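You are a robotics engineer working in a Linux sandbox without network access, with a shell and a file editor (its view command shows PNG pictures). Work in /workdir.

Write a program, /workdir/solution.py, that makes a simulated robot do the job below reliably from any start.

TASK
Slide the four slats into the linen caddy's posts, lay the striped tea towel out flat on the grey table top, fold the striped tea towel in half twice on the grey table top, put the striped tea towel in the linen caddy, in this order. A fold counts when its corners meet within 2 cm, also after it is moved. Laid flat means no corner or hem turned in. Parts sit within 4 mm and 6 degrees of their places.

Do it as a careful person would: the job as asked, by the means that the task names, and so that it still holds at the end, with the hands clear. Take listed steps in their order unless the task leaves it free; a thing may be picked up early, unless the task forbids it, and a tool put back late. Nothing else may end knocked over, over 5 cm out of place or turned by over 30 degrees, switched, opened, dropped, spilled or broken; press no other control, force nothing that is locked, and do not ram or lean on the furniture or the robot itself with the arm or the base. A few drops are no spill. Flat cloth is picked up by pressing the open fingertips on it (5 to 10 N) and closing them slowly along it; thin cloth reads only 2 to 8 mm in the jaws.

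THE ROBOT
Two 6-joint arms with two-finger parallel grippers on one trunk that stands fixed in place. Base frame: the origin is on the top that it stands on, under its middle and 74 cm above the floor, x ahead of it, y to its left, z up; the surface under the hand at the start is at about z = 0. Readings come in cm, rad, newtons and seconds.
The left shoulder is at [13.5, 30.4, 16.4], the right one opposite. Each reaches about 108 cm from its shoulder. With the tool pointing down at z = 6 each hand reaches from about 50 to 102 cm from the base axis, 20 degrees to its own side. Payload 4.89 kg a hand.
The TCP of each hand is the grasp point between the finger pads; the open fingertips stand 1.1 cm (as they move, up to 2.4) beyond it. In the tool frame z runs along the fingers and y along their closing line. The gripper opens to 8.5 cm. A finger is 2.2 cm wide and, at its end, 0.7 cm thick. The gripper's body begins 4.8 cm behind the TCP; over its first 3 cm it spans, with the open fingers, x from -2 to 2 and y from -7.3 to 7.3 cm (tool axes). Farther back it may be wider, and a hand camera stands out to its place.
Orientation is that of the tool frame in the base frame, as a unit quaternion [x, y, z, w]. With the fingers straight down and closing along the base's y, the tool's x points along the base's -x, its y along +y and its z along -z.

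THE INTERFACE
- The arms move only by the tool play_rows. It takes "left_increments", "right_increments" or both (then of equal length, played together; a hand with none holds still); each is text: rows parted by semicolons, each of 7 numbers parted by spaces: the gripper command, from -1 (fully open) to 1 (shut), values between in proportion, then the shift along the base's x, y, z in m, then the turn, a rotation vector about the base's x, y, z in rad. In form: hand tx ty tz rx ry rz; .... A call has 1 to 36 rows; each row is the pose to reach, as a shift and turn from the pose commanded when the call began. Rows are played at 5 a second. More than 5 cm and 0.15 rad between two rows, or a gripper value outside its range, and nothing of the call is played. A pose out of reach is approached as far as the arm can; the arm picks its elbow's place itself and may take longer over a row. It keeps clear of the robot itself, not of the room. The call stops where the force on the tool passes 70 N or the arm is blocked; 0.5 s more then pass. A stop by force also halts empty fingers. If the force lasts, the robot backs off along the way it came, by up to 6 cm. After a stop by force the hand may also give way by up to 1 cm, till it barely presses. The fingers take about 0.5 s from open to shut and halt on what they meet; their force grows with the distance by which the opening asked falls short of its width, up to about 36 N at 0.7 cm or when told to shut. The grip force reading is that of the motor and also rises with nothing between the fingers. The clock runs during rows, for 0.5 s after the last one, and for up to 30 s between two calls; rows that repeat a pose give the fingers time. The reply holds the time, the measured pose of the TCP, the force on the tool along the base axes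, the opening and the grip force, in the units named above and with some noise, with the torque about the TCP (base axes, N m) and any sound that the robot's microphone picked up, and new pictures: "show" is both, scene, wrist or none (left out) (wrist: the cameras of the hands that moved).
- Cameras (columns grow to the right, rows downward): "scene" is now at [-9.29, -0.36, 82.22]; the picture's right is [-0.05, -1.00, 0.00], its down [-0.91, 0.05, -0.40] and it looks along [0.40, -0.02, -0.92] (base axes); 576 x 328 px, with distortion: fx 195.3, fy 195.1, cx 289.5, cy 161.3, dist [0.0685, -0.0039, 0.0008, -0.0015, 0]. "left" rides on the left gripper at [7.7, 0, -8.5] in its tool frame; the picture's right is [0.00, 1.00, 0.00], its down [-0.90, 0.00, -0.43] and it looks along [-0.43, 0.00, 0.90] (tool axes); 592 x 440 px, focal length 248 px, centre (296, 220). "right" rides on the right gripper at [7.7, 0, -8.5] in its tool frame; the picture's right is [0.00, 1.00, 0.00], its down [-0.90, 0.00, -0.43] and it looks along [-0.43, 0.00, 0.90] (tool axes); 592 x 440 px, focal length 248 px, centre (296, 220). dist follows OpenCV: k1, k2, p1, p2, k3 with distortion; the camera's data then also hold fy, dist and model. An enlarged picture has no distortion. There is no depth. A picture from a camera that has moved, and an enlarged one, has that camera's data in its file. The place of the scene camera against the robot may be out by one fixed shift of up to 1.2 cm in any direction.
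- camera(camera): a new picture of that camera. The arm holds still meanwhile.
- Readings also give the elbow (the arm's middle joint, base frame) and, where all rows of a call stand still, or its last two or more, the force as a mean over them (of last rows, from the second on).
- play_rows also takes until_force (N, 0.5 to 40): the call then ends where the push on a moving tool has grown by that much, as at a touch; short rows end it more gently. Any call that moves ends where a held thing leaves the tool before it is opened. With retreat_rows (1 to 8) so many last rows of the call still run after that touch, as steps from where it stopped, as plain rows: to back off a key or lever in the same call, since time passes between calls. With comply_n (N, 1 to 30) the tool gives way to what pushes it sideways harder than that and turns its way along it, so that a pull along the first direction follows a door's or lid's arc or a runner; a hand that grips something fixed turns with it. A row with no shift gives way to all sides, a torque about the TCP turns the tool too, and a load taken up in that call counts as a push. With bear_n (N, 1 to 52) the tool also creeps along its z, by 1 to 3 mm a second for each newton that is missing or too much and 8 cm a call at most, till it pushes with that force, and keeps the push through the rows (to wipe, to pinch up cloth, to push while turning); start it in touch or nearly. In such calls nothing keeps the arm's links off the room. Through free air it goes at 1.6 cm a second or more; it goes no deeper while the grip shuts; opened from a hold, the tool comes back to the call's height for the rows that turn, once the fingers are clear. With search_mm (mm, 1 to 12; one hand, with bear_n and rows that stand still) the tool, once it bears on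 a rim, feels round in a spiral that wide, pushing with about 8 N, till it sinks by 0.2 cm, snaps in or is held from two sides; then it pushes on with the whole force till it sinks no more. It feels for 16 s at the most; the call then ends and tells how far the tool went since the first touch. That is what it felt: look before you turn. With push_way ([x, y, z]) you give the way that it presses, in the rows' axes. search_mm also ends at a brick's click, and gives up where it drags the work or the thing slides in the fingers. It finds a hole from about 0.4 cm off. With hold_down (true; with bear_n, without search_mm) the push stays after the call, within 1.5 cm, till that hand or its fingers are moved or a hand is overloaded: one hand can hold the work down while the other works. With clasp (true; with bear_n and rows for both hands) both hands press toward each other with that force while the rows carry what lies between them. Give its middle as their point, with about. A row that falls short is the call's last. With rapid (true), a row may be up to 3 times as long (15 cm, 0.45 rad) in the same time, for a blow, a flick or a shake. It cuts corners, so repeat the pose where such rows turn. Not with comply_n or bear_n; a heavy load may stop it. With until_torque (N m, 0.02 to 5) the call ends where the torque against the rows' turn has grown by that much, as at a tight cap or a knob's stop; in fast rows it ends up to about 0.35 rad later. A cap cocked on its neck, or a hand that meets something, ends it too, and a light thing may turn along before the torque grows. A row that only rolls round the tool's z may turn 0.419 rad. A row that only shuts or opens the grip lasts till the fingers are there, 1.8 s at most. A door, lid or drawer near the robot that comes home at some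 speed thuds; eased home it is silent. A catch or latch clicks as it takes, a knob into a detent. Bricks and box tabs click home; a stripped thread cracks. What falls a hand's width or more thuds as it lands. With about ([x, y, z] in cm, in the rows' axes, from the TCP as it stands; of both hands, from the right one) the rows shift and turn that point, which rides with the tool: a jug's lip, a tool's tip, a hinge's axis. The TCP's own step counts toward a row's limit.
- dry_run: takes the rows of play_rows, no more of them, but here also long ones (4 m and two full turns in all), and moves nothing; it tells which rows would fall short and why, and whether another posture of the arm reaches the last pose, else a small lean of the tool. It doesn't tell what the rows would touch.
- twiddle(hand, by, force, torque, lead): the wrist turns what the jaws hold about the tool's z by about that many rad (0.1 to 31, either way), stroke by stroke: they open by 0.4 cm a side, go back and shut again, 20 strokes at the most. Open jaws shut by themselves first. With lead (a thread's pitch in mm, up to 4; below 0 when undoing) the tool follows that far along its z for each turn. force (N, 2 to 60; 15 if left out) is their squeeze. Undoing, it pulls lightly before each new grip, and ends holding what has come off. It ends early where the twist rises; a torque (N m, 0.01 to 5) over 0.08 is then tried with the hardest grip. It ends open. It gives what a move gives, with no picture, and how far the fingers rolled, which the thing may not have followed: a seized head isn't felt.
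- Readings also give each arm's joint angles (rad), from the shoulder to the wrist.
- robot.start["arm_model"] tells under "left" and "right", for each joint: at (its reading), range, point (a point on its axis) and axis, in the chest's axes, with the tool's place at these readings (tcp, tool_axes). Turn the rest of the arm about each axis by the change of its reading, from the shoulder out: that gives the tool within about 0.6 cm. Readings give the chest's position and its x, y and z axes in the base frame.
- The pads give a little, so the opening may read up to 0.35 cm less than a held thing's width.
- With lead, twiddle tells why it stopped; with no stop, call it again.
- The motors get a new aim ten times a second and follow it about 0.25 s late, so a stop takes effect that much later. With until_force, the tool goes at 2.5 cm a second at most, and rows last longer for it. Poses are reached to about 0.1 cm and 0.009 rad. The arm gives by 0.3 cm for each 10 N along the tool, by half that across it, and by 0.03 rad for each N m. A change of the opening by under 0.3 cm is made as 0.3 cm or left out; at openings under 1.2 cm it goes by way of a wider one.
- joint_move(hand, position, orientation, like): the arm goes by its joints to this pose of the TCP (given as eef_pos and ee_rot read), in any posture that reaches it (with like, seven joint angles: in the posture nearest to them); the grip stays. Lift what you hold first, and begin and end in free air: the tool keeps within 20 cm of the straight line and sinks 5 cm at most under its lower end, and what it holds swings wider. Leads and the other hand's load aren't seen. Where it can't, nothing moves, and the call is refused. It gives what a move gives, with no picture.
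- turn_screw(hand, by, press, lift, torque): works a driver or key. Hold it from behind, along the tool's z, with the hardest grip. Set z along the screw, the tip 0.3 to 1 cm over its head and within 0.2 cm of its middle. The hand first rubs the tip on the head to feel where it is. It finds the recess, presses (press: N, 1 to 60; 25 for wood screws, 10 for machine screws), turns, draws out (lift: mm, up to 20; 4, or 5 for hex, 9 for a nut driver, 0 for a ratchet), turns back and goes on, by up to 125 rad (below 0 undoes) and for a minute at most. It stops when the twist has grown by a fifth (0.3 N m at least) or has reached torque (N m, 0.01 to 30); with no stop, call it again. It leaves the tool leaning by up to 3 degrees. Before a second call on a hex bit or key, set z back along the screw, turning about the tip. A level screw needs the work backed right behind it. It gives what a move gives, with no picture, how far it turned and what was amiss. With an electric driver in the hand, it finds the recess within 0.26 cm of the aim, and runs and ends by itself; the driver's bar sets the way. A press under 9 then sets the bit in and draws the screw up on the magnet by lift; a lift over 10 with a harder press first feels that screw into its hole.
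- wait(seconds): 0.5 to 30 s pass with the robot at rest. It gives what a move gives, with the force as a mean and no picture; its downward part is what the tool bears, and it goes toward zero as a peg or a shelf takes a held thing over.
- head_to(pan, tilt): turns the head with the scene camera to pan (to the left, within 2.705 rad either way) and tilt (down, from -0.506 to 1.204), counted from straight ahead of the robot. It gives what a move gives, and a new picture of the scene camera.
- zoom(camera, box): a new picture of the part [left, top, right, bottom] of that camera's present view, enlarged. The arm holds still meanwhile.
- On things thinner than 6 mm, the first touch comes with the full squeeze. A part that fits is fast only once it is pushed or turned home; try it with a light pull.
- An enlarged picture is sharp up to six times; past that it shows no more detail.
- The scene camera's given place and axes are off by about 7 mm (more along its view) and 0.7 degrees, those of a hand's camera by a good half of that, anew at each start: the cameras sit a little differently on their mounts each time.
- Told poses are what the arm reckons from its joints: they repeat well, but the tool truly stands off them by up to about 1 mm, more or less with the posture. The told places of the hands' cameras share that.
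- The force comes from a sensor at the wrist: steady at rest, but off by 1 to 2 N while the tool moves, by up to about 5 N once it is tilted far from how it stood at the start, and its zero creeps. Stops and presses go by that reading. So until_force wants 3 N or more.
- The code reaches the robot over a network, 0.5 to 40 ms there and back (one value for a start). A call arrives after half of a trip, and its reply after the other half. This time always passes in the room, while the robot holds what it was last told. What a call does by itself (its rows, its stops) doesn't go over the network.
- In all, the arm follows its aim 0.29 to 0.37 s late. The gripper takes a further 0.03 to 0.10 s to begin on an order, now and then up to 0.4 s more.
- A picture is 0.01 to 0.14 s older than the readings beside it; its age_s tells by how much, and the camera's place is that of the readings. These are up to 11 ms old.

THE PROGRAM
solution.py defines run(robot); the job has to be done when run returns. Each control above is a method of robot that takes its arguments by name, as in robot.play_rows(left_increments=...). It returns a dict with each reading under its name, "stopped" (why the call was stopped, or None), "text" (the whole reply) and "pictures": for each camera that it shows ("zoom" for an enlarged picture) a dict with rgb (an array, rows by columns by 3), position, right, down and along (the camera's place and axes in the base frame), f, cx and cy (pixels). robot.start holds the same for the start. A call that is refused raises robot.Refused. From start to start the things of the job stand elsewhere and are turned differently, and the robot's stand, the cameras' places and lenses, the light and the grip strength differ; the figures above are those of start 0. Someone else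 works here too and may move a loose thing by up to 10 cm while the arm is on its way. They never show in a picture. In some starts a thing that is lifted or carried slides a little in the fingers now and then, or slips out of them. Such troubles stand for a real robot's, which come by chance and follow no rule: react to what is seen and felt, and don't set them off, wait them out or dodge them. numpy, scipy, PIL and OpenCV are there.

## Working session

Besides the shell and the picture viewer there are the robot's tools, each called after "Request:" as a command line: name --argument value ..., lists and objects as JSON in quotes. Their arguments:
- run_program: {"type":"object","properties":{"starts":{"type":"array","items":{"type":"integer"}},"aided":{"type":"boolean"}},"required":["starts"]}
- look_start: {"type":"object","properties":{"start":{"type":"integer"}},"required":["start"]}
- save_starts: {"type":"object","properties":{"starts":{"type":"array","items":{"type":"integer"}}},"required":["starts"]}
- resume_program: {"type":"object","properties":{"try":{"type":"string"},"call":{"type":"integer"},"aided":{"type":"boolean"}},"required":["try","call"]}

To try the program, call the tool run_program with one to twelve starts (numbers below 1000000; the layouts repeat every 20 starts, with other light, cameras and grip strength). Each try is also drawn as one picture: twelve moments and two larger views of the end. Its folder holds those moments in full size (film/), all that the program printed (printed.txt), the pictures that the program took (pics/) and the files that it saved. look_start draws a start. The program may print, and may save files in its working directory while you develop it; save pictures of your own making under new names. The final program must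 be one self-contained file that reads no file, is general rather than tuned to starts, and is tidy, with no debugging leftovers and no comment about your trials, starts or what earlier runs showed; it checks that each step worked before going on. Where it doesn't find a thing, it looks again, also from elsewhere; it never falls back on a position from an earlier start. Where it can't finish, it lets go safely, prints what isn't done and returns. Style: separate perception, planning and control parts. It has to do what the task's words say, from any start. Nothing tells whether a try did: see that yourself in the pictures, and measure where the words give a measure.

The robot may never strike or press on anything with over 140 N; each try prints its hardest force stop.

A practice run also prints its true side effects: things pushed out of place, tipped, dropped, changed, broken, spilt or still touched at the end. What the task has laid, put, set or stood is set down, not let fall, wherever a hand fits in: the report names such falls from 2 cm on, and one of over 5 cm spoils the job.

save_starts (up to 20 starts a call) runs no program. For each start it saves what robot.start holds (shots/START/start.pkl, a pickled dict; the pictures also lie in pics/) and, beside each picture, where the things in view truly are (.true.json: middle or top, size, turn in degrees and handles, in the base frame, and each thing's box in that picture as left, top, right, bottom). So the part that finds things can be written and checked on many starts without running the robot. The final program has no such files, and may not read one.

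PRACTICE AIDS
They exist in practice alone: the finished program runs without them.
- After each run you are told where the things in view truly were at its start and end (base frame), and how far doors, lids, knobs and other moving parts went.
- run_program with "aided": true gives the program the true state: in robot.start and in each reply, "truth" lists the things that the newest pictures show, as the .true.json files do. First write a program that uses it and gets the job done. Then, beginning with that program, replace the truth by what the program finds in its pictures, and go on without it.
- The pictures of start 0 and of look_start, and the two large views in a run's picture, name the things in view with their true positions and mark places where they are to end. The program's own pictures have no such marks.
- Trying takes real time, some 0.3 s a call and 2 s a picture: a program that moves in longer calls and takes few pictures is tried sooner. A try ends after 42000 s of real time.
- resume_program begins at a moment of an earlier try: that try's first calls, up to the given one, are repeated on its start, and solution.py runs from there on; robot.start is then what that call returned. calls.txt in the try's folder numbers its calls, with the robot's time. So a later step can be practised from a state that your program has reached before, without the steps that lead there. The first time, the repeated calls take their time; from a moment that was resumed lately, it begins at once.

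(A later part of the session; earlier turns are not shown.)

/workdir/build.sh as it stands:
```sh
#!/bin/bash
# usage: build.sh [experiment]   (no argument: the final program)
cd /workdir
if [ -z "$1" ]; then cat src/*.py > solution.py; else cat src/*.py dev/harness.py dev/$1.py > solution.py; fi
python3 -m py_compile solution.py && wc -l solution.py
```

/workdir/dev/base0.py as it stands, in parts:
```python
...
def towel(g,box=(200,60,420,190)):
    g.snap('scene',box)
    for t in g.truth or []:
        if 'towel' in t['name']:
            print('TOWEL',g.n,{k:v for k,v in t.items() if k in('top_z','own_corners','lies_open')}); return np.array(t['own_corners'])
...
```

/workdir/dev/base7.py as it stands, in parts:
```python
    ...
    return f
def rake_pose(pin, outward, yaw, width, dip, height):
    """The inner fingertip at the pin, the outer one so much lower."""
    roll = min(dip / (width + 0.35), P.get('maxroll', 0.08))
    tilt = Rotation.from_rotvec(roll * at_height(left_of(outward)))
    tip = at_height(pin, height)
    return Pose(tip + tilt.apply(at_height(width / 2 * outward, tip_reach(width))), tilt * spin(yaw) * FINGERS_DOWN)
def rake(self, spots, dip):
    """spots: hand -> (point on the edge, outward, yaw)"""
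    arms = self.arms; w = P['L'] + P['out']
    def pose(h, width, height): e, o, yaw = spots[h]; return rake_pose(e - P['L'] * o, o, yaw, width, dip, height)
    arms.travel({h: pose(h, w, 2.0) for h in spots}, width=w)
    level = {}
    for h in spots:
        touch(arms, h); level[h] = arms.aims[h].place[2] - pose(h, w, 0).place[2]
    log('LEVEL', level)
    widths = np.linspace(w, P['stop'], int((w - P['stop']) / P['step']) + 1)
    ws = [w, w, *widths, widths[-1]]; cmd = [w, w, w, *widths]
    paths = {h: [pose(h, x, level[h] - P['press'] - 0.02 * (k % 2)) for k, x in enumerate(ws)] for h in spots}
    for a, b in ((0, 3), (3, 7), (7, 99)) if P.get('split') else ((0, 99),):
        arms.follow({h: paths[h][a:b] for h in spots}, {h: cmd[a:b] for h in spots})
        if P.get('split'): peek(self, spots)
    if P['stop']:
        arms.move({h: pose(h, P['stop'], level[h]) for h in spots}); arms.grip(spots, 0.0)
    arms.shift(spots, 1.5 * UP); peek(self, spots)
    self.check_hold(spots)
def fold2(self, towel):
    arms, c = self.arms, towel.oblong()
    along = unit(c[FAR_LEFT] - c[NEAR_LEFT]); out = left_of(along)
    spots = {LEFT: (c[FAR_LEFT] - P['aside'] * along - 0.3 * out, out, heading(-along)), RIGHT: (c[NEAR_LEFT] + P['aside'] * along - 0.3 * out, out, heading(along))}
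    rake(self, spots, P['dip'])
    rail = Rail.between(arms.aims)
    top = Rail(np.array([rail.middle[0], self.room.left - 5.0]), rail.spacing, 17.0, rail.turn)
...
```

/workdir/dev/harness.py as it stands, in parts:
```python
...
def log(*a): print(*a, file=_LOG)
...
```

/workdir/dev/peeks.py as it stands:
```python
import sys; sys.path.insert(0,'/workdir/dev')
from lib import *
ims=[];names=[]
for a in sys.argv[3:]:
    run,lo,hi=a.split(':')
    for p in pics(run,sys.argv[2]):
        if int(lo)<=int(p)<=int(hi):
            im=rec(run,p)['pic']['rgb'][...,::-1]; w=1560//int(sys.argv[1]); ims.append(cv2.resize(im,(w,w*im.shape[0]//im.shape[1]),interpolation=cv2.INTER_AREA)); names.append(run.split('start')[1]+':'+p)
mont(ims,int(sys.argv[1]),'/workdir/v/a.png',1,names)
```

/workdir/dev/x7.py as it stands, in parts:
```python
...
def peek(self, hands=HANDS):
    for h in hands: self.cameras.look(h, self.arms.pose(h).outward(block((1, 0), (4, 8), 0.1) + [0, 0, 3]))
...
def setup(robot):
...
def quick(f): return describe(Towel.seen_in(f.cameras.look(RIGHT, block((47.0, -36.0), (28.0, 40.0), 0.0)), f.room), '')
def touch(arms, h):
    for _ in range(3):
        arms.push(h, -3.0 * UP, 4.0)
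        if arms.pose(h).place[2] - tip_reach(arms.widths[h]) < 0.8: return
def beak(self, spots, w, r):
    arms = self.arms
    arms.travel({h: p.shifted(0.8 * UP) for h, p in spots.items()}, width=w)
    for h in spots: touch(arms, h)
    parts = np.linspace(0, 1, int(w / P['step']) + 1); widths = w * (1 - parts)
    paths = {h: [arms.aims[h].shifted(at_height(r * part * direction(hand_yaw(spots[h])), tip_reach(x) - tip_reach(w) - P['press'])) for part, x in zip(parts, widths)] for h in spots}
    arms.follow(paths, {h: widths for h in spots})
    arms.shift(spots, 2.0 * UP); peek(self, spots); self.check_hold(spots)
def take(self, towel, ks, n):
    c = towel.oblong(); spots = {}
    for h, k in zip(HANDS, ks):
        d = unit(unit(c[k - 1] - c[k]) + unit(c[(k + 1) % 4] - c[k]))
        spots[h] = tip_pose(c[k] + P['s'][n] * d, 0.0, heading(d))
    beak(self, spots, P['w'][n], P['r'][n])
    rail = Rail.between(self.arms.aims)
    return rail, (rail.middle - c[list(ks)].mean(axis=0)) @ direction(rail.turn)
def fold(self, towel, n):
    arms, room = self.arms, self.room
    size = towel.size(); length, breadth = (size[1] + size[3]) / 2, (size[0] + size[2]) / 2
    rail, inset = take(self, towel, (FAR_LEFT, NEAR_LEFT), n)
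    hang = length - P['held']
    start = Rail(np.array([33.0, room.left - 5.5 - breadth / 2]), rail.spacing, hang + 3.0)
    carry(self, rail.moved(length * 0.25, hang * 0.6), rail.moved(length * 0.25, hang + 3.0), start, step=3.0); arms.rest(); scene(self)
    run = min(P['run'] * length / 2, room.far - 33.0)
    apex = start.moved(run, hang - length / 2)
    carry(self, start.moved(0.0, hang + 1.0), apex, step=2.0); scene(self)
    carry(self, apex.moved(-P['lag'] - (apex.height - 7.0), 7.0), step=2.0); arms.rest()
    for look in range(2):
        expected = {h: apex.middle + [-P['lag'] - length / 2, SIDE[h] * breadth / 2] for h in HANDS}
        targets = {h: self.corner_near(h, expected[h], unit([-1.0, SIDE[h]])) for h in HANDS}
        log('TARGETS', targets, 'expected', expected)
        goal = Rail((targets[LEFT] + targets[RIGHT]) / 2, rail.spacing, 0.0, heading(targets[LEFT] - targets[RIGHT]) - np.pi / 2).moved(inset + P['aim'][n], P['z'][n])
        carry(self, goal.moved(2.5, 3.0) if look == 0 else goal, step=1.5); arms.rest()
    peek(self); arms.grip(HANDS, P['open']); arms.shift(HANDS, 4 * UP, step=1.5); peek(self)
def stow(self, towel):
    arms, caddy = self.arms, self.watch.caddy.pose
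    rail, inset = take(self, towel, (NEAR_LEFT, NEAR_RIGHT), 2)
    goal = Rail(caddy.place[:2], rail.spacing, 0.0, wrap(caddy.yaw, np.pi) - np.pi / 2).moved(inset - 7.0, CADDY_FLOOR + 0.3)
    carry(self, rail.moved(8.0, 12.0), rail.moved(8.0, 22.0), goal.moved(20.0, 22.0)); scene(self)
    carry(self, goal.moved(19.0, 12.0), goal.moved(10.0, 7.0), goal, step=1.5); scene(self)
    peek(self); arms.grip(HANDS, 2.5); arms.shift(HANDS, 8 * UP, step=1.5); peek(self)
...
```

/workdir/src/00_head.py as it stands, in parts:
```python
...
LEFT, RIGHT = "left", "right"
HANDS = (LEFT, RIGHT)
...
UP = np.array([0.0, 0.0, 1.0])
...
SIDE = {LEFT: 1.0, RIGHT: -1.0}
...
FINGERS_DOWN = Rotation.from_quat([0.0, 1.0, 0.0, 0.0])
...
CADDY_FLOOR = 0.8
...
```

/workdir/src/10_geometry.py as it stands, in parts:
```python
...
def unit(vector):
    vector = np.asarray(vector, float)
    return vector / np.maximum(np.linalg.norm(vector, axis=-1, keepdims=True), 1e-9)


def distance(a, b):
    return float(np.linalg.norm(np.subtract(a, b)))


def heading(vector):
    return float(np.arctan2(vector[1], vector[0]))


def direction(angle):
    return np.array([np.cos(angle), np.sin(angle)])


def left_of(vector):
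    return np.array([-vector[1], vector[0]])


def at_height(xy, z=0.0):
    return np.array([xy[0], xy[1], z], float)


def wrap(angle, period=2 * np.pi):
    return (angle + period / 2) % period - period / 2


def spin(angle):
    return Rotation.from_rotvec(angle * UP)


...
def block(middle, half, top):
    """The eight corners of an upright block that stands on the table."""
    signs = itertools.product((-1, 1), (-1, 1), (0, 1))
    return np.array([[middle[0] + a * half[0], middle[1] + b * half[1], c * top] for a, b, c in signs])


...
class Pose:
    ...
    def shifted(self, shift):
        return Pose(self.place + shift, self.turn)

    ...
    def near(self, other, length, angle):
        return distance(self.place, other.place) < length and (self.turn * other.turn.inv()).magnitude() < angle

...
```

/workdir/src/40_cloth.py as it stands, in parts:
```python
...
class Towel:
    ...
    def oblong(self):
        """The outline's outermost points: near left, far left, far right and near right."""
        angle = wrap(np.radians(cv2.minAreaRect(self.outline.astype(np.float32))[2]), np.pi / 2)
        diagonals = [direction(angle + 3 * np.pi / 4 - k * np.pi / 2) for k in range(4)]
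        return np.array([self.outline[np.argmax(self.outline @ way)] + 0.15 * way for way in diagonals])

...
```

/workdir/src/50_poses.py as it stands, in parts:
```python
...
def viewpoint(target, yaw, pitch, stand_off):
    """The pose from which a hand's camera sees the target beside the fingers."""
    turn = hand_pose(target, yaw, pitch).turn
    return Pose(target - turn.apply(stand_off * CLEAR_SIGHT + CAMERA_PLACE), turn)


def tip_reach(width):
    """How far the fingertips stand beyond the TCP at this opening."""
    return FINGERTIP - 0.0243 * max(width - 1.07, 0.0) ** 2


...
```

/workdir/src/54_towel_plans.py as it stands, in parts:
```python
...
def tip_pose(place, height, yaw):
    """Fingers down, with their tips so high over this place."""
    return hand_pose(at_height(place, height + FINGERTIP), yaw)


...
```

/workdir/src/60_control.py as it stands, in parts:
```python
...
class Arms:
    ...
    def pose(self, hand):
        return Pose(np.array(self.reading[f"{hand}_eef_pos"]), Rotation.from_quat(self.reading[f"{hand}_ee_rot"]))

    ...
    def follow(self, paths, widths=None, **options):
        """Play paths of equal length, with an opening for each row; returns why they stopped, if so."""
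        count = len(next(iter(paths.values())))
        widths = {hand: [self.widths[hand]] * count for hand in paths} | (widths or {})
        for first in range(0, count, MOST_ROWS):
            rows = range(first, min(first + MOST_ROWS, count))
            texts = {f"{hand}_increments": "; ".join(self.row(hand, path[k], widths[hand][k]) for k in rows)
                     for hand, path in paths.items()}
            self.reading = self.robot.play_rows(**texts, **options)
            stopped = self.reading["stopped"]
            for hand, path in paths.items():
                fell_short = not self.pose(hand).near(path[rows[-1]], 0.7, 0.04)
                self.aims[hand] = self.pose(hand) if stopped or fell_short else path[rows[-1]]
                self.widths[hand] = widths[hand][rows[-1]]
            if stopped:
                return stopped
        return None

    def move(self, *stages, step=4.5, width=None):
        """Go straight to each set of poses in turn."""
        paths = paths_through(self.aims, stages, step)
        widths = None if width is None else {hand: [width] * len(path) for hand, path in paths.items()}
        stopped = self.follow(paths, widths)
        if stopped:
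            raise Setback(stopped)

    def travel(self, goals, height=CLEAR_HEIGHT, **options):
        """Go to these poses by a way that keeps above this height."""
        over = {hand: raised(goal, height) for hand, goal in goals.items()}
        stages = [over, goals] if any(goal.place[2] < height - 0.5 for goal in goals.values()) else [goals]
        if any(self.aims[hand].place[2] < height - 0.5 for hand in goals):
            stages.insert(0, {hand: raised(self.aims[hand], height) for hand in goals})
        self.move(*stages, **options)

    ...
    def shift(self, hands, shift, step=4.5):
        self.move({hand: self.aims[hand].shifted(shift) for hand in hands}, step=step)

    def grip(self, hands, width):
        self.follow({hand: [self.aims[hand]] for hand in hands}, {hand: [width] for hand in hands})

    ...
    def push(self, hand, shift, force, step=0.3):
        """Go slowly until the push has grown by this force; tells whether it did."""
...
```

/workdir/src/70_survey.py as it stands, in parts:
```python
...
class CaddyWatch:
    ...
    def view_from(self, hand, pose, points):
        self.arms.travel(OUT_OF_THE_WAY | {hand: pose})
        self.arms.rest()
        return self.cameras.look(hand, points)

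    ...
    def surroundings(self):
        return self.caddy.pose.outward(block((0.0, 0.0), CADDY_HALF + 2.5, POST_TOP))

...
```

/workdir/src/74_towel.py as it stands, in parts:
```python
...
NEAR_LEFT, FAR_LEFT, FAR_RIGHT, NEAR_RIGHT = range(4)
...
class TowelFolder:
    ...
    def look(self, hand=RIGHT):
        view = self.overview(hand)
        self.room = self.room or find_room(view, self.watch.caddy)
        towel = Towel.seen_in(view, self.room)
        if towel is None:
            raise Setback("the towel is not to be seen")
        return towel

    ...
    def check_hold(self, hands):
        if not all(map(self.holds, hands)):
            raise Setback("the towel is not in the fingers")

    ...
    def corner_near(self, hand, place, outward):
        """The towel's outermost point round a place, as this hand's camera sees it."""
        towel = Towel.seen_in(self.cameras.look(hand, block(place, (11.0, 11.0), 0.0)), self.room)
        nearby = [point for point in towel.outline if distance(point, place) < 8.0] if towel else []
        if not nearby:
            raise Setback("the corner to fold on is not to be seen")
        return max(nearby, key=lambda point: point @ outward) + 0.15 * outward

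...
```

```bash
cd /workdir && grep -h -B1 "would meet\|arm near" runs/*/log.txt | grep -v "^--" | sed 's/ T\[[^]]*\]//g; s/ F\[[^]]*\]//g; s/out of reach, approached as far as the arm can//' | cut -c1-200 | head -30; python3 - <<'E'
p='/workdir/src/60_control.py'; s=open(p).read()
s=s.replace('''            stopped = self.reading["stopped"]
            for hand, path in paths.items():
                fell_short = not self.pose(hand).near(path[rows[-1]], 0.7, 0.04)
                self.aims[hand] = self.pose(hand) if stopped or fell_short else path[rows[-1]]
''','''            stopped = self.reading["stopped"] or ("out of reach" in self.reading["text"] and "a pose is out of reach")
            for hand, path in paths.items():
                self.aims[hand] = self.pose(hand) if stopped else path[rows[-1]]
''')
open(p,'w').write(s)
E
sed -i 's/carry(self, rail.moved(length \* 0.25, hang \* 0.6), rail.moved(length \* 0.25, hang + 3.0), start, step=3.0)/carry(self, rail.moved(4.0, 24.0), start, step=3.0)/' dev/base8.py dev/x7.py; ./build.sh x7
```

```text
#22 t=32.8 calibrate/view_from/travel/move | l [47.99, 42.03, 30.01] y-0.1 op2.21 | r [41.48, 29.95, 29.68] y48.8 op2.21 
  NOTE right hand : row 8 (row 8: the arm would meet the other arm; short by 0.7 cm and 0.035 rad)
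#122 t=191.7 spread/lay_out/release/release/move | l [30.05, -2.29, 3.16] y-90.0 op3.63 | r [30.38, -45.06, 3.14] y89.8 op3.59 
  NOTE right hand : row 4 (row 4: the arm would meet the robot's body; short by 0.4 cm and 0.0 rad)
#171 t=274.7 spread/lay_out/release/release/move | l [30.02, -2.59, 3.18] y-89.6 op3.59 | r [30.57, -43.81, 3.06] y89.9 op3.59 
  NOTE right hand : row 4 (row 4: the arm would meet the robot's body; short by 0.6 cm and 0.0 rad)
#195 t=314.9 spread/lay_out/release/release/move | l [29.92, -2.13, 3.16] y-90.2 op3.59 | r [30.48, -45.17, 3.11] y90.1 op3.63 
  NOTE right hand : row 4 (row 4: the arm would meet the robot's body; short by 0.5 cm and 0.0 rad)
#65 t=129.2 spread/lay_out/move | l [46.02, -9.15, 38.43] y-89.4 op0.19 | r [46.05, -61.38, 38.4] y89.8 op0.16 
#66 t=131.7 spread/lay_out/move | l [26.53, -9.15, 33.82] y-89.4 op0.19 | r [26.5, -60.7, 33.75] y89.9 op0.16 STOP stopped in row 10 (left hand): the arm was blocked (arm near the other arm); the comm
  NOTE stops so far: 1
#97 t=196.5 spread/lay_out/move | l [26.97, -9.18, 33.95] y-89.4 op0.24 | r [26.94, -60.76, 33.8] y89.7 op0.16 STOP stopped in row 10 (left hand): the arm was blocked (arm near the other arm); the com
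  NOTE stops so far: 2
#129 t=265.0 spread/lay_out/move | l [26.66, -9.26, 33.87] y-89.6 op0.24 | r [26.61, -60.56, 33.78] y90.1 op0.19 STOP stopped in row 10 (left hand): the arm was blocked (arm near the other arm); the c
  NOTE stops so far: 3
#146 t=312.4 spread/lay_out/move | l [26.82, -9.23, 33.87] y-89.8 op0.27 | r [26.83, -60.72, 33.83] y89.7 op0.84 STOP stopped in row 10 (left hand): the arm was blocked (arm near the other arm); the c
#89 t=168.3 spread/lay_out/release/release/move | l [29.96, -0.8, 3.1] y-90.4 op3.65 | r [30.65, -43.87, 3.08] y90.2 op3.59 
  NOTE right hand : row 4 (row 4: the arm would meet the robot's body; short by 0.7 cm and 0.0 rad)
#22 t=32.2 go/calibrate/view_from/travel/move | l [47.95, 42.03, 30.01] y-0.2 op2.21 | r [41.42, 29.96, 29.69] y49.0 op2.21 
  NOTE right hand : row 8 (row 8: the arm would meet the other arm; short by 0.7 cm and 0.035 rad)
#109 t=218.8 go/spread/release/release/move | l [27.85, -9.14, 3.14] y-90.5 op3.59 | r [28.81, -51.56, 3.07] y90.0 op3.65 
  NOTE right hand : row 4 (row 4: the arm would meet the robot's body; short by 0.3 cm and 0.0 rad)
#248 t=544.8 go/spread/release/release/move | l [28.45, -9.81, 3.14] y-90.0 op3.59 | r [29.13, -50.8, 3.07] y90.4 op3.65 
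  NOTE right hand : row 4 (row 4: the arm would meet the robot's body; short by 0.6 cm and 0.0 rad)
1806 solution.py
```

Request:
resume_program --try "015_start2" --call 80 --aided true

```text
start 2: the program ran to its end; ended at 277 s after 51 calls; force stops 0; side effects: striped tea towel is still touched; picture: runs/041_start2/film.png
truly, at the start (base frame, cm): linen caddy middle [46.8, 7.6, 3.2], turned 90.0 degrees; long green slat middle [46.1, 24.2, 3.3], turned 174.0 degrees; short green slat middle [46.5, 27.6, 3.3], turned 174.0 degrees; short green slat middle [46.9, 30.9, 3.3], turned 174.0 degrees; long green slat middle [47.2, 34.3, 3.3], turned 174.0 degrees; striped tea towel middle [44.3, -27.4, 2.1], its own corners [[32.4, -29.8, 0.1], [35.9, -20.3, 0.1], [41.0, -20.1, 0.1], [53.1, -34.0, 0.1]], 21% lying open; grey table top top [27.0, -11.0, 0.0], turned 90.0 degrees; linen caddy top [46.8, 7.6, 0.8], turned 90.0 degrees; slat rack middle [46.7, 29.3, 1.1], turned 84.0 degrees
truly, at the end (base frame, cm): linen caddy middle [46.8, 7.6, 3.2], turned 90.0 degrees; long green slat middle [46.1, 24.2, 3.3], turned 174.0 degrees; short green slat middle [46.5, 27.6, 3.3], turned 174.0 degrees; short green slat middle [46.9, 30.9, 3.3], turned 174.0 degrees; long green slat middle [47.2, 34.3, 3.3], turned 174.0 degrees; striped tea towel middle [53.9, -19.8, 3.0], its own corners [[48.6, -30.1, 8.5], [44.0, -27.8, 0.2], [42.9, -27.3, 0.1], [50.5, -28.2, 7.6]], 24% lying open; grey table top top [27.0, -11.0, 0.0], turned 90.0 degrees; linen caddy top [46.8, 7.6, 0.8], turned 90.0 degrees; slat rack middle [46.7, 29.3, 1.1], turned 84.0 degrees
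FAILED the corner to fold on is not to be seen
```

```bash
cd /workdir && cat > dev/lp.sh <<'E'
#!/bin/bash
# compact: truth at pictures, targets, towel
grep -h "PIC\|TARGETS\|TOWEL\|STAGE\|NOTE\|TEST\|/grip\|beak/shift\|SETBACK" /workdir/runs/$1/log.txt | grep -v prepared | sed 's/PIC [a-z]* go//; s/\/look//g; s/ T\[[^]]*\]//g; s/ F\[[^]]*\]//g; s/array//g; s/t=[0-9.]* go//' | uniq -f2 | cut -c1-${2:-170}
E
chmod +x dev/lp.sh; dev/lp.sh 041_start2; python3 dev/peeks.py 5 go/fold 041_start2:0:99
```

```text
#5 /quick ([[60.2, -54.8, 0.1], [30.4, -53.8, 0.1], [31.8, -7.9, 0.1], [62.6, -9.5, 0.2]], 1.0, 1.2)
TOWEL  area 1.07 size [30.94 45.79 29.85 46.38] uneven 1.3 oblong [[31.9, -7.6], [62.8, -9.3], [60.3, -55.0], [30.5, -54.0]]
#10 /fold/take/beak/shift/move | l [60.4, -11.54, 4.43] y-138.3 op0.24 | r [34.17, -10.0, 4.44] y-47.6 op0.24 
#11 /fold/take/beak/peek ([[60.7, -53.6, 0.1], [29.8, -52.1, 0.1], [32.9, -8.6, 4.2], [61.9, -10.2, 2.4]], 0.9, 4.2)
#15 /fold/scene ([[33.7, -12.4, 3.2], [31.3, -41.3, 5.9], [31.8, -39.4, 48.3], [31.8, -10.6, 46.4]], 0.1, 48.3)
#17 /fold/scene ([[37.9, -12.1, 1.1], [39.1, -42.7, 1.4], [65.9, -39.4, 22.3], [65.9, -10.5, 20.3]], 0.67, 22.3)
#20 /fold/corner_near ([[37.8, -12.1, 1.1], [39.1, -42.8, 1.4], [49.8, -39.4, 9.3], [49.9, -10.5, 7.3]], 0.57, 9.3)
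TARGETS {'left': ([ 37.41, -12.39]), 'right': ([ 38.84, -42.79])} expected {'left': ([41.1 , -9.75]), 'right': ([ 41.1 , -40.15])}
#24 /fold/corner_near ([[37.8, -12.1, 1.1], [39.1, -42.8, 1.3], [42.3, -41.9, 5.3], [40.9, -13.0, 3.3]], 0.51, 5.3)
TARGETS {'left': ([ 37.91, -12.29]), 'right': ([ 36.82, -46.83])} expected {'left': ([41.1 , -9.75]), 'right': ([ 41.1 , -40.15])}
#28 /fold/peek ([[37.9, -12.2, 1.1], [38.4, -43.5, 0.3], [37.9, -44.0, 2.6], [38.8, -15.2, 0.8]], 0.49, 2.7)
#30 /fold/grip | l [40.08, -16.53, 2.86] y-46.9 op4.03 | r [39.26, -42.8, 2.79] y43.1 op4.03 
#32 /fold/peek ([[37.9, -12.2, 1.1], [38.4, -43.4, 0.6], [37.2, -43.3, 2.6], [38.3, -15.4, 0.9]], 0.49, 2.7)
TOWEL  area 0.52 size [21.68 32.64 23.1  32.12] uneven 1.8 oblong [[37.8, -11.6], [59.5, -11.2], [60.1, -43.8], [37.0, -43.7]]
STAGE fold1
#41 /fold/take/beak/shift/move | l [56.65, -14.22, 4.31] y-133.8 op0.24 | r [40.77, -14.5, 4.34] y-45.2 op0.28 
#42 /fold/take/beak/peek ([[39.6, -13.3, 3.5], [37.9, -42.3, 0.5], [36.8, -42.4, 2.6], [41.3, -15.2, 2.5]], 0.4, 5.0)
#46 /fold/scene ([[31.9, -30.1, 33.8], [36.5, -28.7, 6.2], [37.9, -27.9, 4.6], [33.8, -28.2, 32.9]], 0.1, 35.4)
#48 /fold/scene ([[57.8, -30.1, 14.6], [44.0, -27.8, 0.2], [42.9, -27.3, 0.1], [59.7, -28.2, 13.7]], 0.27, 16.2)
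#51 /fold/corner_near ([[48.6, -30.1, 8.5], [44.0, -27.8, 0.2], [42.9, -27.3, 0.1], [50.5, -28.2, 7.6]], 0.24, 10.1)
```

View /workdir/v/a.png

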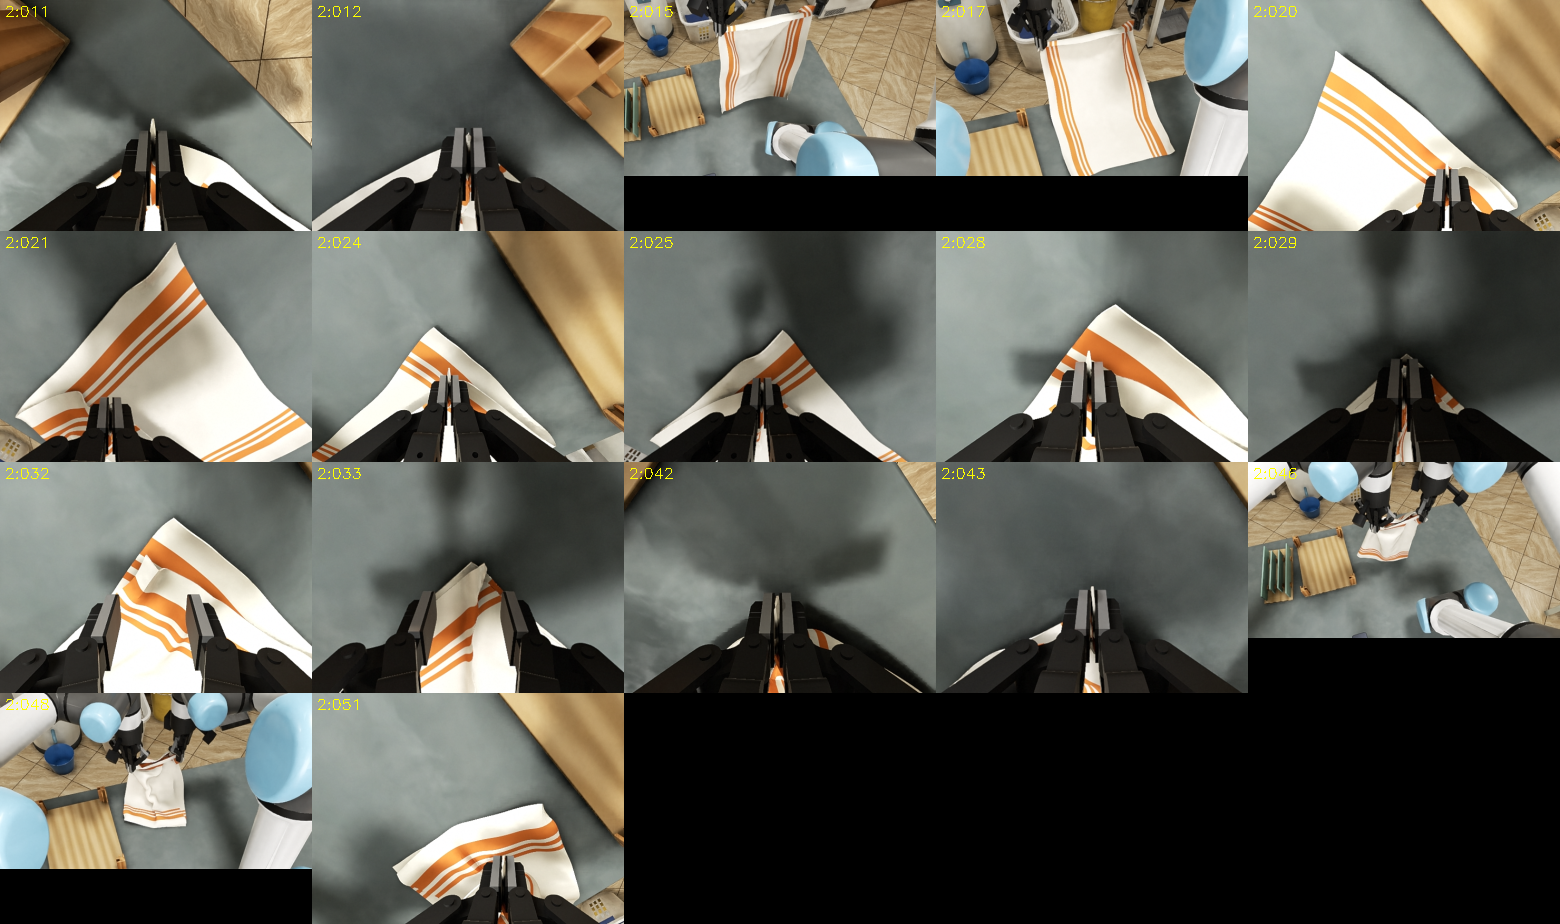

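```bash
cd /workdir && python3 - <<'E'
p='/workdir/dev/base8.py'; s=open(p).read()
s=s.replace("""def beak(self, spots, w, r):
    arms = self.arms
    arms.travel({h: p.shifted(0.8 * UP) for h, p in spots.items()}, width=w)
    for h in spots: touch(arms, h)
    parts = np.linspace(0, 1, int(w / P['step']) + 1); widths = w * (1 - parts)
""","""def beak(self, spots, w, r):
    arms = self.arms
    arms.travel({h: p.shifted(0.8 * UP) for h, p in spots.items()}, width=w)
    for h in spots: touch(arms, h)
    widths = np.r_[np.linspace(w, 3.2, int((w - 3.2) / 0.45) + 1), 2.3, 1.4, 0.0]; parts = 1 - widths / w
""")
s=s.replace("spots[h] = tip_pose(c[k] + P['s'][n] * d, 0.0, heading(d))\n    beak(self, spots, P['w'][n], P['r'][n])","spots[h] = tip_pose(c[k] + P['s'][n][h == RIGHT] * d, 0.0, heading(d))\n    beak(self, spots, P['w'][n], P['r'][n])")
s=s.replace("""        targets = {h: self.corner_near(h, expected[h], unit([-1.0, SIDE[h]])) for h in HANDS}
""","""        peek(self, [RIGHT]); own = sorted([t['own_corners'] for t in arms.robot.truth if 'own_corners' in t][0], key=lambda c: c[2]); low = np.array(sorted(own[:2], key=lambda c: -c[1]))[:, :2]
        targets = dict(zip(HANDS, low)) if n == 0 else {LEFT: low.mean(axis=0) + [0, breadth - 1.0], RIGHT: low.mean(axis=0)}
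""")
open(p,'w').write(s)
E
cat dev/base8.py - > dev/x7.py <<'E'
P = dict(press=0.15, s=((1.6, 1.6), (1.6, 2.1), (2.0, 2.5)), w=(5.4, 6.8, 7.6), r=(0.3, 0.3, 0.3), held=2.5, run=1.6, lag=3.5, aim=(-0.3, -0.3), z=(0.4, 0.6), open=4.0)
if N == 43: P.update(s=((2.0, 2.0), (1.8, 2.2), (2.0, 2.5)), w=(4.2, 5.2, 6.0), press=0.2)
def go(robot):
    f = setup(robot); t = quick(f)
    fold(f, t, 0); t = f.look(); log('STAGE fold1')
    fold(f, t, 1); t = f.look(); log('STAGE fold2')
    stow(f, t); f.watch.view_from(RIGHT, viewpoint(f.watch.caddy.pose.place, 0.0, 0.1, 42.0), f.watch.surroundings())
E
./build.sh x7
```

```text
1808 solution.py
```

Request:
resume_program --try "015_start2" --call 80 --aided true

```text
start 2: the program ran to its end; ended at 311 s after 74 calls; force stops 0; side effects: striped tea towel is still touched; picture: runs/042_start2/film.png
truly, at the start (base frame, cm): linen caddy middle [46.8, 7.6, 3.2], turned 90.0 degrees; long green slat middle [46.1, 24.2, 3.3], turned 174.0 degrees; short green slat middle [46.5, 27.6, 3.3], turned 174.0 degrees; short green slat middle [46.9, 30.9, 3.3], turned 174.0 degrees; long green slat middle [47.2, 34.3, 3.3], turned 174.0 degrees; striped tea towel middle [44.3, -27.4, 2.1], its own corners [[32.4, -29.8, 0.1], [35.9, -20.3, 0.1], [41.0, -20.1, 0.1], [53.1, -34.0, 0.1]], 21% lying open; grey table top top [27.0, -11.0, 0.0], turned 90.0 degrees; linen caddy top [46.8, 7.6, 0.8], turned 90.0 degrees; slat rack middle [46.7, 29.3, 1.1], turned 84.0 degrees
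truly, at the end (base frame, cm): linen caddy middle [46.8, 7.6, 3.2], turned 90.0 degrees; long green slat middle [46.1, 24.2, 3.3], turned 174.0 degrees; short green slat middle [46.5, 27.6, 3.3], turned 174.0 degrees; short green slat middle [46.9, 30.9, 3.3], turned 174.0 degrees; long green slat middle [47.2, 34.3, 3.3], turned 174.0 degrees; striped tea towel middle [44.6, 0.8, 3.5], its own corners [[37.8, 7.3, 6.6], [36.0, 9.1, 5.4], [36.8, 8.7, 4.3], [37.9, 7.5, 5.9]], 21% lying open; grey table top top [27.0, -11.0, 0.0], turned 90.0 degrees; linen caddy top [46.8, 7.6, 0.8], turned 90.0 degrees; slat rack middle [46.7, 29.3, 1.1], turned 84.0 degrees
FAILED a pose is out of reach
```

Request:
resume_program --try "015_start2" --call 80 --aided true

```text
start 2: the program ran to its end; ended at 182 s after 13 calls; force stops 0; side effects: striped tea towel is still touched; picture: runs/043_start2/film.png
truly, at the start (base frame, cm): linen caddy middle [46.8, 7.6, 3.2], turned 90.0 degrees; long green slat middle [46.1, 24.2, 3.3], turned 174.0 degrees; short green slat middle [46.5, 27.6, 3.3], turned 174.0 degrees; short green slat middle [46.9, 30.9, 3.3], turned 174.0 degrees; long green slat middle [47.2, 34.3, 3.3], turned 174.0 degrees; striped tea towel middle [44.3, -27.4, 2.1], its own corners [[32.4, -29.8, 0.1], [35.9, -20.3, 0.1], [41.0, -20.1, 0.1], [53.1, -34.0, 0.1]], 21% lying open; grey table top top [27.0, -11.0, 0.0], turned 90.0 degrees; linen caddy top [46.8, 7.6, 0.8], turned 90.0 degrees; slat rack middle [46.7, 29.3, 1.1], turned 84.0 degrees
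truly, at the end (base frame, cm): linen caddy middle [46.8, 7.6, 3.2], turned 90.0 degrees; long green slat middle [46.1, 24.2, 3.3], turned 174.0 degrees; short green slat middle [46.5, 27.6, 3.3], turned 174.0 degrees; short green slat middle [46.9, 30.9, 3.3], turned 174.0 degrees; long green slat middle [47.2, 34.3, 3.3], turned 174.0 degrees; striped tea towel middle [34.7, -25.4, 26.6], its own corners [[32.3, -9.6, 4.0], [34.3, -40.1, 3.9], [31.8, -40.0, 47.4], [33.6, -11.2, 43.5]], 14% lying open; grey table top top [27.0, -11.0, 0.0], turned 90.0 degrees; linen caddy top [46.8, 7.6, 0.8], turned 90.0 degrees
FAILED the towel is not in the fingers
```

```bash
cd /workdir; for r in 042 043; do dev/lp.sh ${r}_start2 140 | grep -v "TARGETS\|/grip"; done; python3 dev/peeks.py 8 go 042_start2:6:199 043_start2:6:199
```

```text
#5 /quick ([[60.2, -54.8, 0.1], [30.4, -53.8, 0.1], [31.8, -7.9, 0.1], [62.6, -9.5, 0.2]], 1.0, 1.2)
TOWEL  area 1.07 size [30.94 45.79 29.85 46.38] uneven 1.3 oblong [[31.9, -7.6], [62.8, -9.3], [60.3, -55.0], [30.5, -54.0]]
#10 /fold/take/beak/shift/move | l [61.39, -10.63, 4.5] y-138.3 op0.21 | r [33.21, -9.02, 4.44] y-47.9 op0.21 
#11 /fold/take/beak/peek ([[59.8, -54.9, 0.1], [29.2, -52.0, 0.1], [33.4, -9.2, 2.0], [61.6, -10.5, 2.1]], 0.96, 3.6)
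#15 /fold/scene ([[32.1, -8.3, 4.6], [34.2, -38.9, 4.0], [33.2, -38.9, 46.5], [32.7, -10.6, 46.6]], 0.12, 48.1)
#17 /fold/scene ([[38.2, -8.2, 1.0], [38.2, -38.9, 1.4], [67.3, -38.9, 20.6], [66.9, -10.6, 20.6]], 0.68, 22.1)
#20 /fold/peek ([[38.2, -8.2, 1.0], [38.2, -39.0, 1.3], [50.3, -38.8, 7.0], [49.9, -10.6, 7.1]], 0.58, 8.6)
#23 /fold/peek ([[38.2, -8.2, 1.0], [38.2, -39.0, 1.3], [41.9, -37.5, 3.0], [41.5, -9.3, 3.1]], 0.51, 4.6)
#26 /fold/peek ([[37.9, -8.3, 0.4], [38.0, -39.4, 0.5], [39.4, -37.5, 0.4], [39.0, -9.3, 0.5]], 0.5, 2.0)
#30 /fold/peek ([[38.0, -8.1, 0.2], [38.1, -39.1, 1.1], [39.1, -37.5, 0.3], [39.5, -8.2, 0.4]], 0.5, 1.9)
TOWEL  area 0.54 size [23.08 32.86 22.01 31.33] uneven 0.8 oblong [[38.1, -7.9], [61.2, -7.7], [60.0, -40.5], [38.0, -39.2]]
STAGE fold1
#39 /fold/take/beak/shift/move | l [59.88, -9.12, 4.34] y-135.7 op0.24 | r [39.81, -9.57, 4.33] y-44.9 op0.28 
#40 /fold/take/beak/peek ([[40.2, -10.0, 3.6], [37.9, -38.6, 1.2], [38.7, -37.0, 0.4], [39.7, -9.4, 3.1]], 0.46, 5.0)
#44 /fold/scene ([[33.6, -30.5, 34.3], [36.1, -30.3, 5.6], [35.9, -30.6, 5.8], [32.9, -31.1, 33.8]], 0.09, 35.6)
#46 /fold/scene ([[59.3, -30.5, 15.2], [41.4, -29.9, 0.1], [43.1, -30.8, 0.8], [58.6, -31.0, 14.7]], 0.32, 16.5)
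#49 /fold/peek ([[49.2, -30.5, 8.7], [41.4, -29.8, 0.1], [43.0, -30.8, 0.8], [48.5, -31.0, 8.2]], 0.27, 10.0)
#52 /fold/peek ([[46.5, -29.0, 4.7], [41.4, -29.8, 0.1], [43.1, -30.8, 0.8], [45.8, -29.6, 4.3]], 0.26, 6.0)
#55 /fold/peek ([[44.0, -29.0, 2.3], [40.7, -29.6, 0.1], [42.8, -30.8, 0.5], [43.3, -29.6, 1.8]], 0.25, 3.8)
#59 /fold/peek ([[43.7, -28.9, 2.2], [40.4, -28.5, 0.1], [42.3, -30.0, 0.5], [42.3, -28.8, 1.5]], 0.25, 3.7)
TOWEL  area 0.29 size [14.08 23.79 16.79 22.14] uneven 1.1 oblong [[44.9, -6.8], [58.9, -8.3], [56.8, -32.0], [40.4, -28.4]]
STAGE fold2
#68 /stow/take/beak/shift/move | l [46.4, -8.74, 4.32] y-53.7 op0.17 | r [42.68, -26.82, 4.45] y32.8 op0.63 
#69 /stow/take/beak/peek ([[43.1, -26.7, 4.5], [40.9, -28.1, 3.3], [41.4, -27.4, 2.2], [42.7, -26.7, 3.8]], 0.22, 6.5)
#73 /stow/scene ([[37.9, -7.6, 24.5], [36.2, -5.8, 23.2], [36.9, -6.2, 22.2], [38.0, -7.4, 23.7]], 0.13, 26.4)
  NOTE right hand out of reach, approached as far as the arm can: row 26 (row 26: the arm would meet the other arm; short by 0.8 cm and 0.0 
#5 /quick ([[60.2, -54.8, 0.1], [30.4, -53.8, 0.1], [31.8, -7.9, 0.1], [62.6, -9.5, 0.2]], 1.0, 1.2)
TOWEL  area 1.07 size [30.94 45.79 29.85 46.38] uneven 1.3 oblong [[31.9, -7.6], [62.8, -9.3], [60.3, -55.0], [30.5, -54.0]]
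#10 /fold/take/beak/shift/move | l [61.11, -10.87, 4.39] y-138.1 op0.17 | r [33.46, -9.26, 4.38] y-47.6 op0.28 
#11 /fold/take/beak/peek ([[60.8, -53.8, 0.1], [30.1, -52.6, 0.1], [32.2, -7.9, 2.8], [62.2, -9.4, 1.2]], 0.95, 3.0)
```

View /workdir/v/a.png

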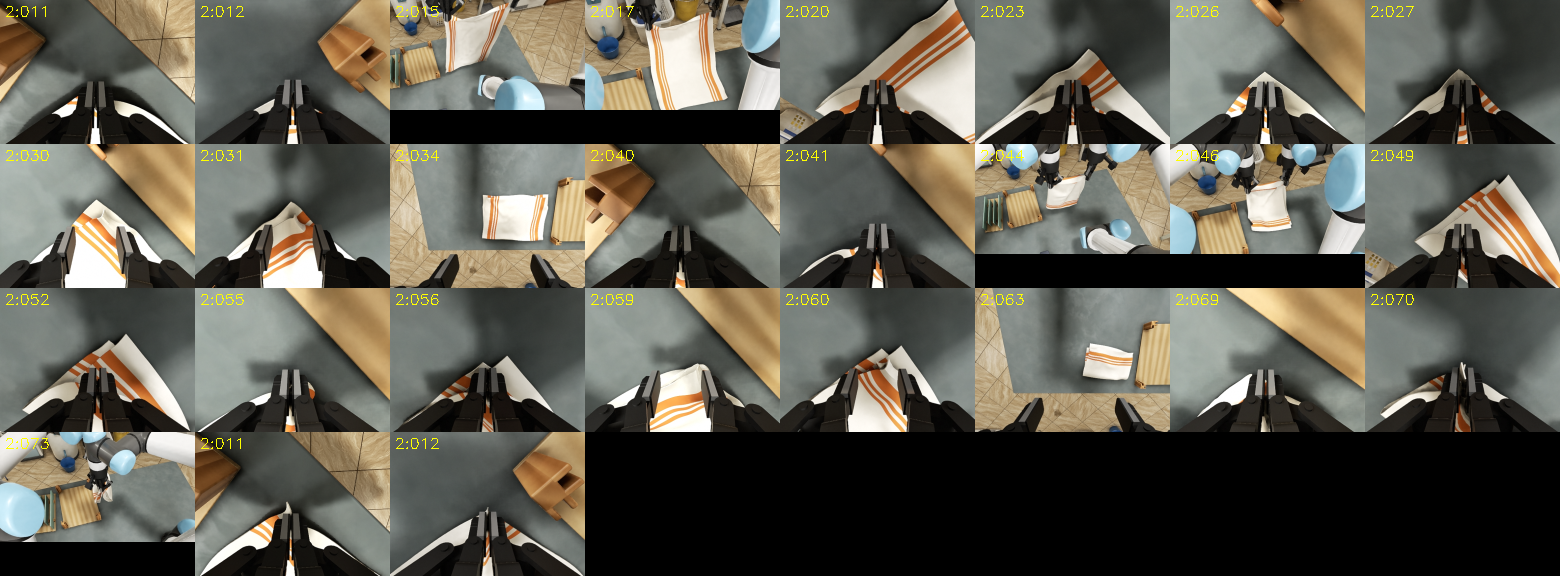

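```bash
cd /workdir && python3 - <<'E'
p='/workdir/dev/base8.py'; s=open(p).read()
s=s.replace("    hang = length - P['held']\n","    hang = length - P['held']; rail = replace(rail, spacing=rail.spacing + P['taut'][n])\n")
s=s[:s.index("def stow(self")]
s+='''def rake_pose(pin, outward, yaw, width, dip, height):
    roll = min(dip / (width + 0.35), 0.1)
    tilt = Rotation.from_rotvec(roll * at_height(left_of(outward)))
    tip = at_height(pin, height)
    return Pose(tip + tilt.apply(at_height(width / 2 * outward, tip_reach(width))), tilt * spin(yaw) * FINGERS_DOWN)
def rake(self, spots, L, out, dip):
    arms = self.arms; w = L + out
    def pose(h, width, height): e, o, yaw = spots[h]; return rake_pose(e - L * o, o, yaw, width, dip, height)
    arms.travel({h: pose(h, w, 2.2) for h in spots}, width=w)
    level = {}
    for h in spots:
        arms.push(h, -3.0 * UP, 4.0); level[h] = arms.aims[h].place[2] - pose(h, w, 0).place[2]
    log('LEVEL', level); peek(self, spots)
    widths = np.linspace(w, 1.0, int((w - 1.0) / 0.5) + 1)
    ws = [w, w, *widths, widths[-1]]; cmd = [w, w, w, *widths]
    arms.follow({h: [pose(h, x, level[h] - 0.22) for x in ws] for h in spots}, {h: cmd for h in spots}); peek(self, spots)
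    arms.grip(spots, 0.0)
    arms.shift(spots, 1.5 * UP); self.check_hold(spots)
def stow(self, towel):
    arms, caddy, c = self.arms, self.watch.caddy.pose, towel.oblong()
    out = -left_of(unit(c[FAR_LEFT] - c[FAR_RIGHT])); mid = (c[FAR_LEFT] + c[FAR_RIGHT]) / 2
    e = min(towel.outline, key=lambda p: distance(p, mid))
    rake(self, {RIGHT: (e - 0.3 * out, out, heading(left_of(out)))}, P['L'], 1.2, 0.35)
    a = wrap(caddy.yaw, np.pi); way = direction(a + np.pi / 2)
    def at(d, z): return {RIGHT: tip_pose(caddy.place[:2] + d * way, z, a + np.pi)}
    start = arms.aims[RIGHT]
    arms.move({RIGHT: start.shifted(at_height(-8 * out, 12))}, {RIGHT: start.shifted(at_height(-8 * out, 21))}, at(-15.0, 23.0), step=2.0)
    self.cameras.look('scene', block(arms.aims[RIGHT].place, (18, 14), 26))
    arms.move(at(-14.5, 13.0), at(-7.0, 7.5), at(P['end'], CADDY_FLOOR + 0.6), step=1.5); peek(self, [RIGHT])
    arms.grip([RIGHT], 3.0); arms.shift([RIGHT], 8 * UP, step=1.5)
'''
open(p,'w').write(s)
E
cat dev/base8.py - > dev/x7.py <<'E'
P = dict(press=0.15, s=((1.6, 1.6), (1.5, 1.7)), w=(5.4, 6.0), r=(0.3, 0.0), held=3.0, run=1.6, lag=3.5, aim=(-1.3, -0.9), z=(0.4, 0.6), open=4.0, taut=(1.2, 0.3), L=3.8, end=4.5)
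def go(robot):
    f = setup(robot); t = quick(f)
    fold(f, t, 0); t = f.look(); log('STAGE fold1')
    fold(f, t, 1); t = f.look(); log('STAGE fold2')
    stow(f, t); f.watch.view_from(RIGHT, viewpoint(f.watch.caddy.pose.place, 0.0, 0.1, 42.0), f.watch.surroundings())
E
./build.sh x7
```

```text
1830 solution.py
```

Request:
resume_program --try "015_start2" --call 80 --aided true

```text
start 2: the program ran to its end; ended at 229 s after 41 calls; force stops 0; side effects: striped tea towel is still touched; picture: runs/044_start2/film.png
truly, at the start (base frame, cm): linen caddy middle [46.8, 7.6, 3.2], turned 90.0 degrees; long green slat middle [46.1, 24.2, 3.3], turned 174.0 degrees; short green slat middle [46.5, 27.6, 3.3], turned 174.0 degrees; short green slat middle [46.9, 30.9, 3.3], turned 174.0 degrees; long green slat middle [47.2, 34.3, 3.3], turned 174.0 degrees; striped tea towel middle [44.3, -27.4, 2.1], its own corners [[32.4, -29.8, 0.1], [35.9, -20.3, 0.1], [41.0, -20.1, 0.1], [53.1, -34.0, 0.1]], 21% lying open; grey table top top [27.0, -11.0, 0.0], turned 90.0 degrees; linen caddy top [46.8, 7.6, 0.8], turned 90.0 degrees; slat rack middle [46.7, 29.3, 1.1], turned 84.0 degrees
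truly, at the end (base frame, cm): linen caddy middle [46.8, 7.6, 3.2], turned 90.0 degrees; long green slat middle [46.1, 24.2, 3.3], turned 174.0 degrees; short green slat middle [46.5, 27.6, 3.3], turned 174.0 degrees; short green slat middle [46.9, 30.9, 3.3], turned 174.0 degrees; long green slat middle [47.2, 34.3, 3.3], turned 174.0 degrees; striped tea towel middle [47.6, -23.5, 0.6], its own corners [[37.4, -8.8, 2.0], [37.1, -38.7, 0.9], [34.7, -36.8, 0.1], [37.7, -9.2, 2.7]], 49% lying open; grey table top top [27.0, -11.0, 0.0], turned 90.0 degrees; linen caddy top [46.8, 7.6, 0.8], turned 90.0 degrees; slat rack middle [46.7, 29.3, 1.1], turned 84.0 degrees
FAILED the towel is not in the fingers
```

```bash
cd /workdir; r=$(ls runs | tail -1); dev/lp.sh $r 140 | grep -v "TARGETS\|/grip" | tail -n +4; python3 dev/peeks.py 6 go $r:26:199
```

```text
#11 /fold/take/beak/peek ([[59.9, -54.7, 0.1], [29.3, -52.0, 0.1], [33.3, -9.2, 2.0], [61.6, -10.4, 2.0]], 0.95, 3.5)
#12 /fold/take/beak/peek ([[59.9, -54.7, 0.1], [29.3, -52.0, 0.1], [33.3, -9.2, 2.0], [61.6, -10.4, 2.0]], 0.95, 3.6)
#15 /fold/scene ([[32.7, -8.5, 4.0], [33.8, -39.0, 3.5], [33.1, -39.5, 46.0], [32.6, -10.0, 46.2]], 0.07, 47.6)
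#17 /fold/scene ([[37.8, -8.5, 1.0], [37.8, -39.1, 1.5], [67.2, -39.6, 20.1], [66.8, -10.1, 20.2]], 0.69, 21.6)
#20 /fold/peek ([[37.8, -8.5, 1.0], [37.8, -39.2, 1.5], [50.7, -39.6, 7.0], [50.3, -10.1, 7.1]], 0.58, 8.6)
#23 /fold/peek ([[37.8, -8.5, 1.0], [37.8, -39.2, 1.5], [40.4, -38.5, 3.0], [40.1, -9.0, 3.2]], 0.49, 4.6)
#26 /fold/peek ([[37.4, -8.4, 0.5], [37.6, -39.7, 0.3], [37.9, -38.5, 0.4], [37.6, -9.0, 0.6]], 0.48, 2.3)
#30 /fold/peek ([[37.5, -8.4, 0.1], [37.7, -39.6, 0.8], [36.8, -38.2, 0.3], [37.5, -8.5, 0.3]], 0.51, 1.8)
TOWEL  area 0.55 size [23.09 32.65 21.75 31.21] uneven 1.2 oblong [[37.0, -8.5], [60.1, -8.0], [59.3, -40.6], [37.6, -39.7]]
STAGE fold1
#39 /fold/take/beak/shift/move | l [59.06, -9.07, 4.36] y-135.0 op0.03 | r [38.25, -9.65, 4.48] y-43.5 op0.32 
#40 /fold/take/beak/peek ([[37.4, -8.8, 2.0], [37.1, -38.7, 0.9], [34.7, -36.8, 0.1], [37.7, -9.2, 2.7]], 0.48, 4.9)
#41 /fold/take/beak/peek ([[37.4, -8.8, 2.0], [37.1, -38.7, 0.9], [34.7, -36.8, 0.1], [37.7, -9.2, 2.7]], 0.49, 4.9)
```

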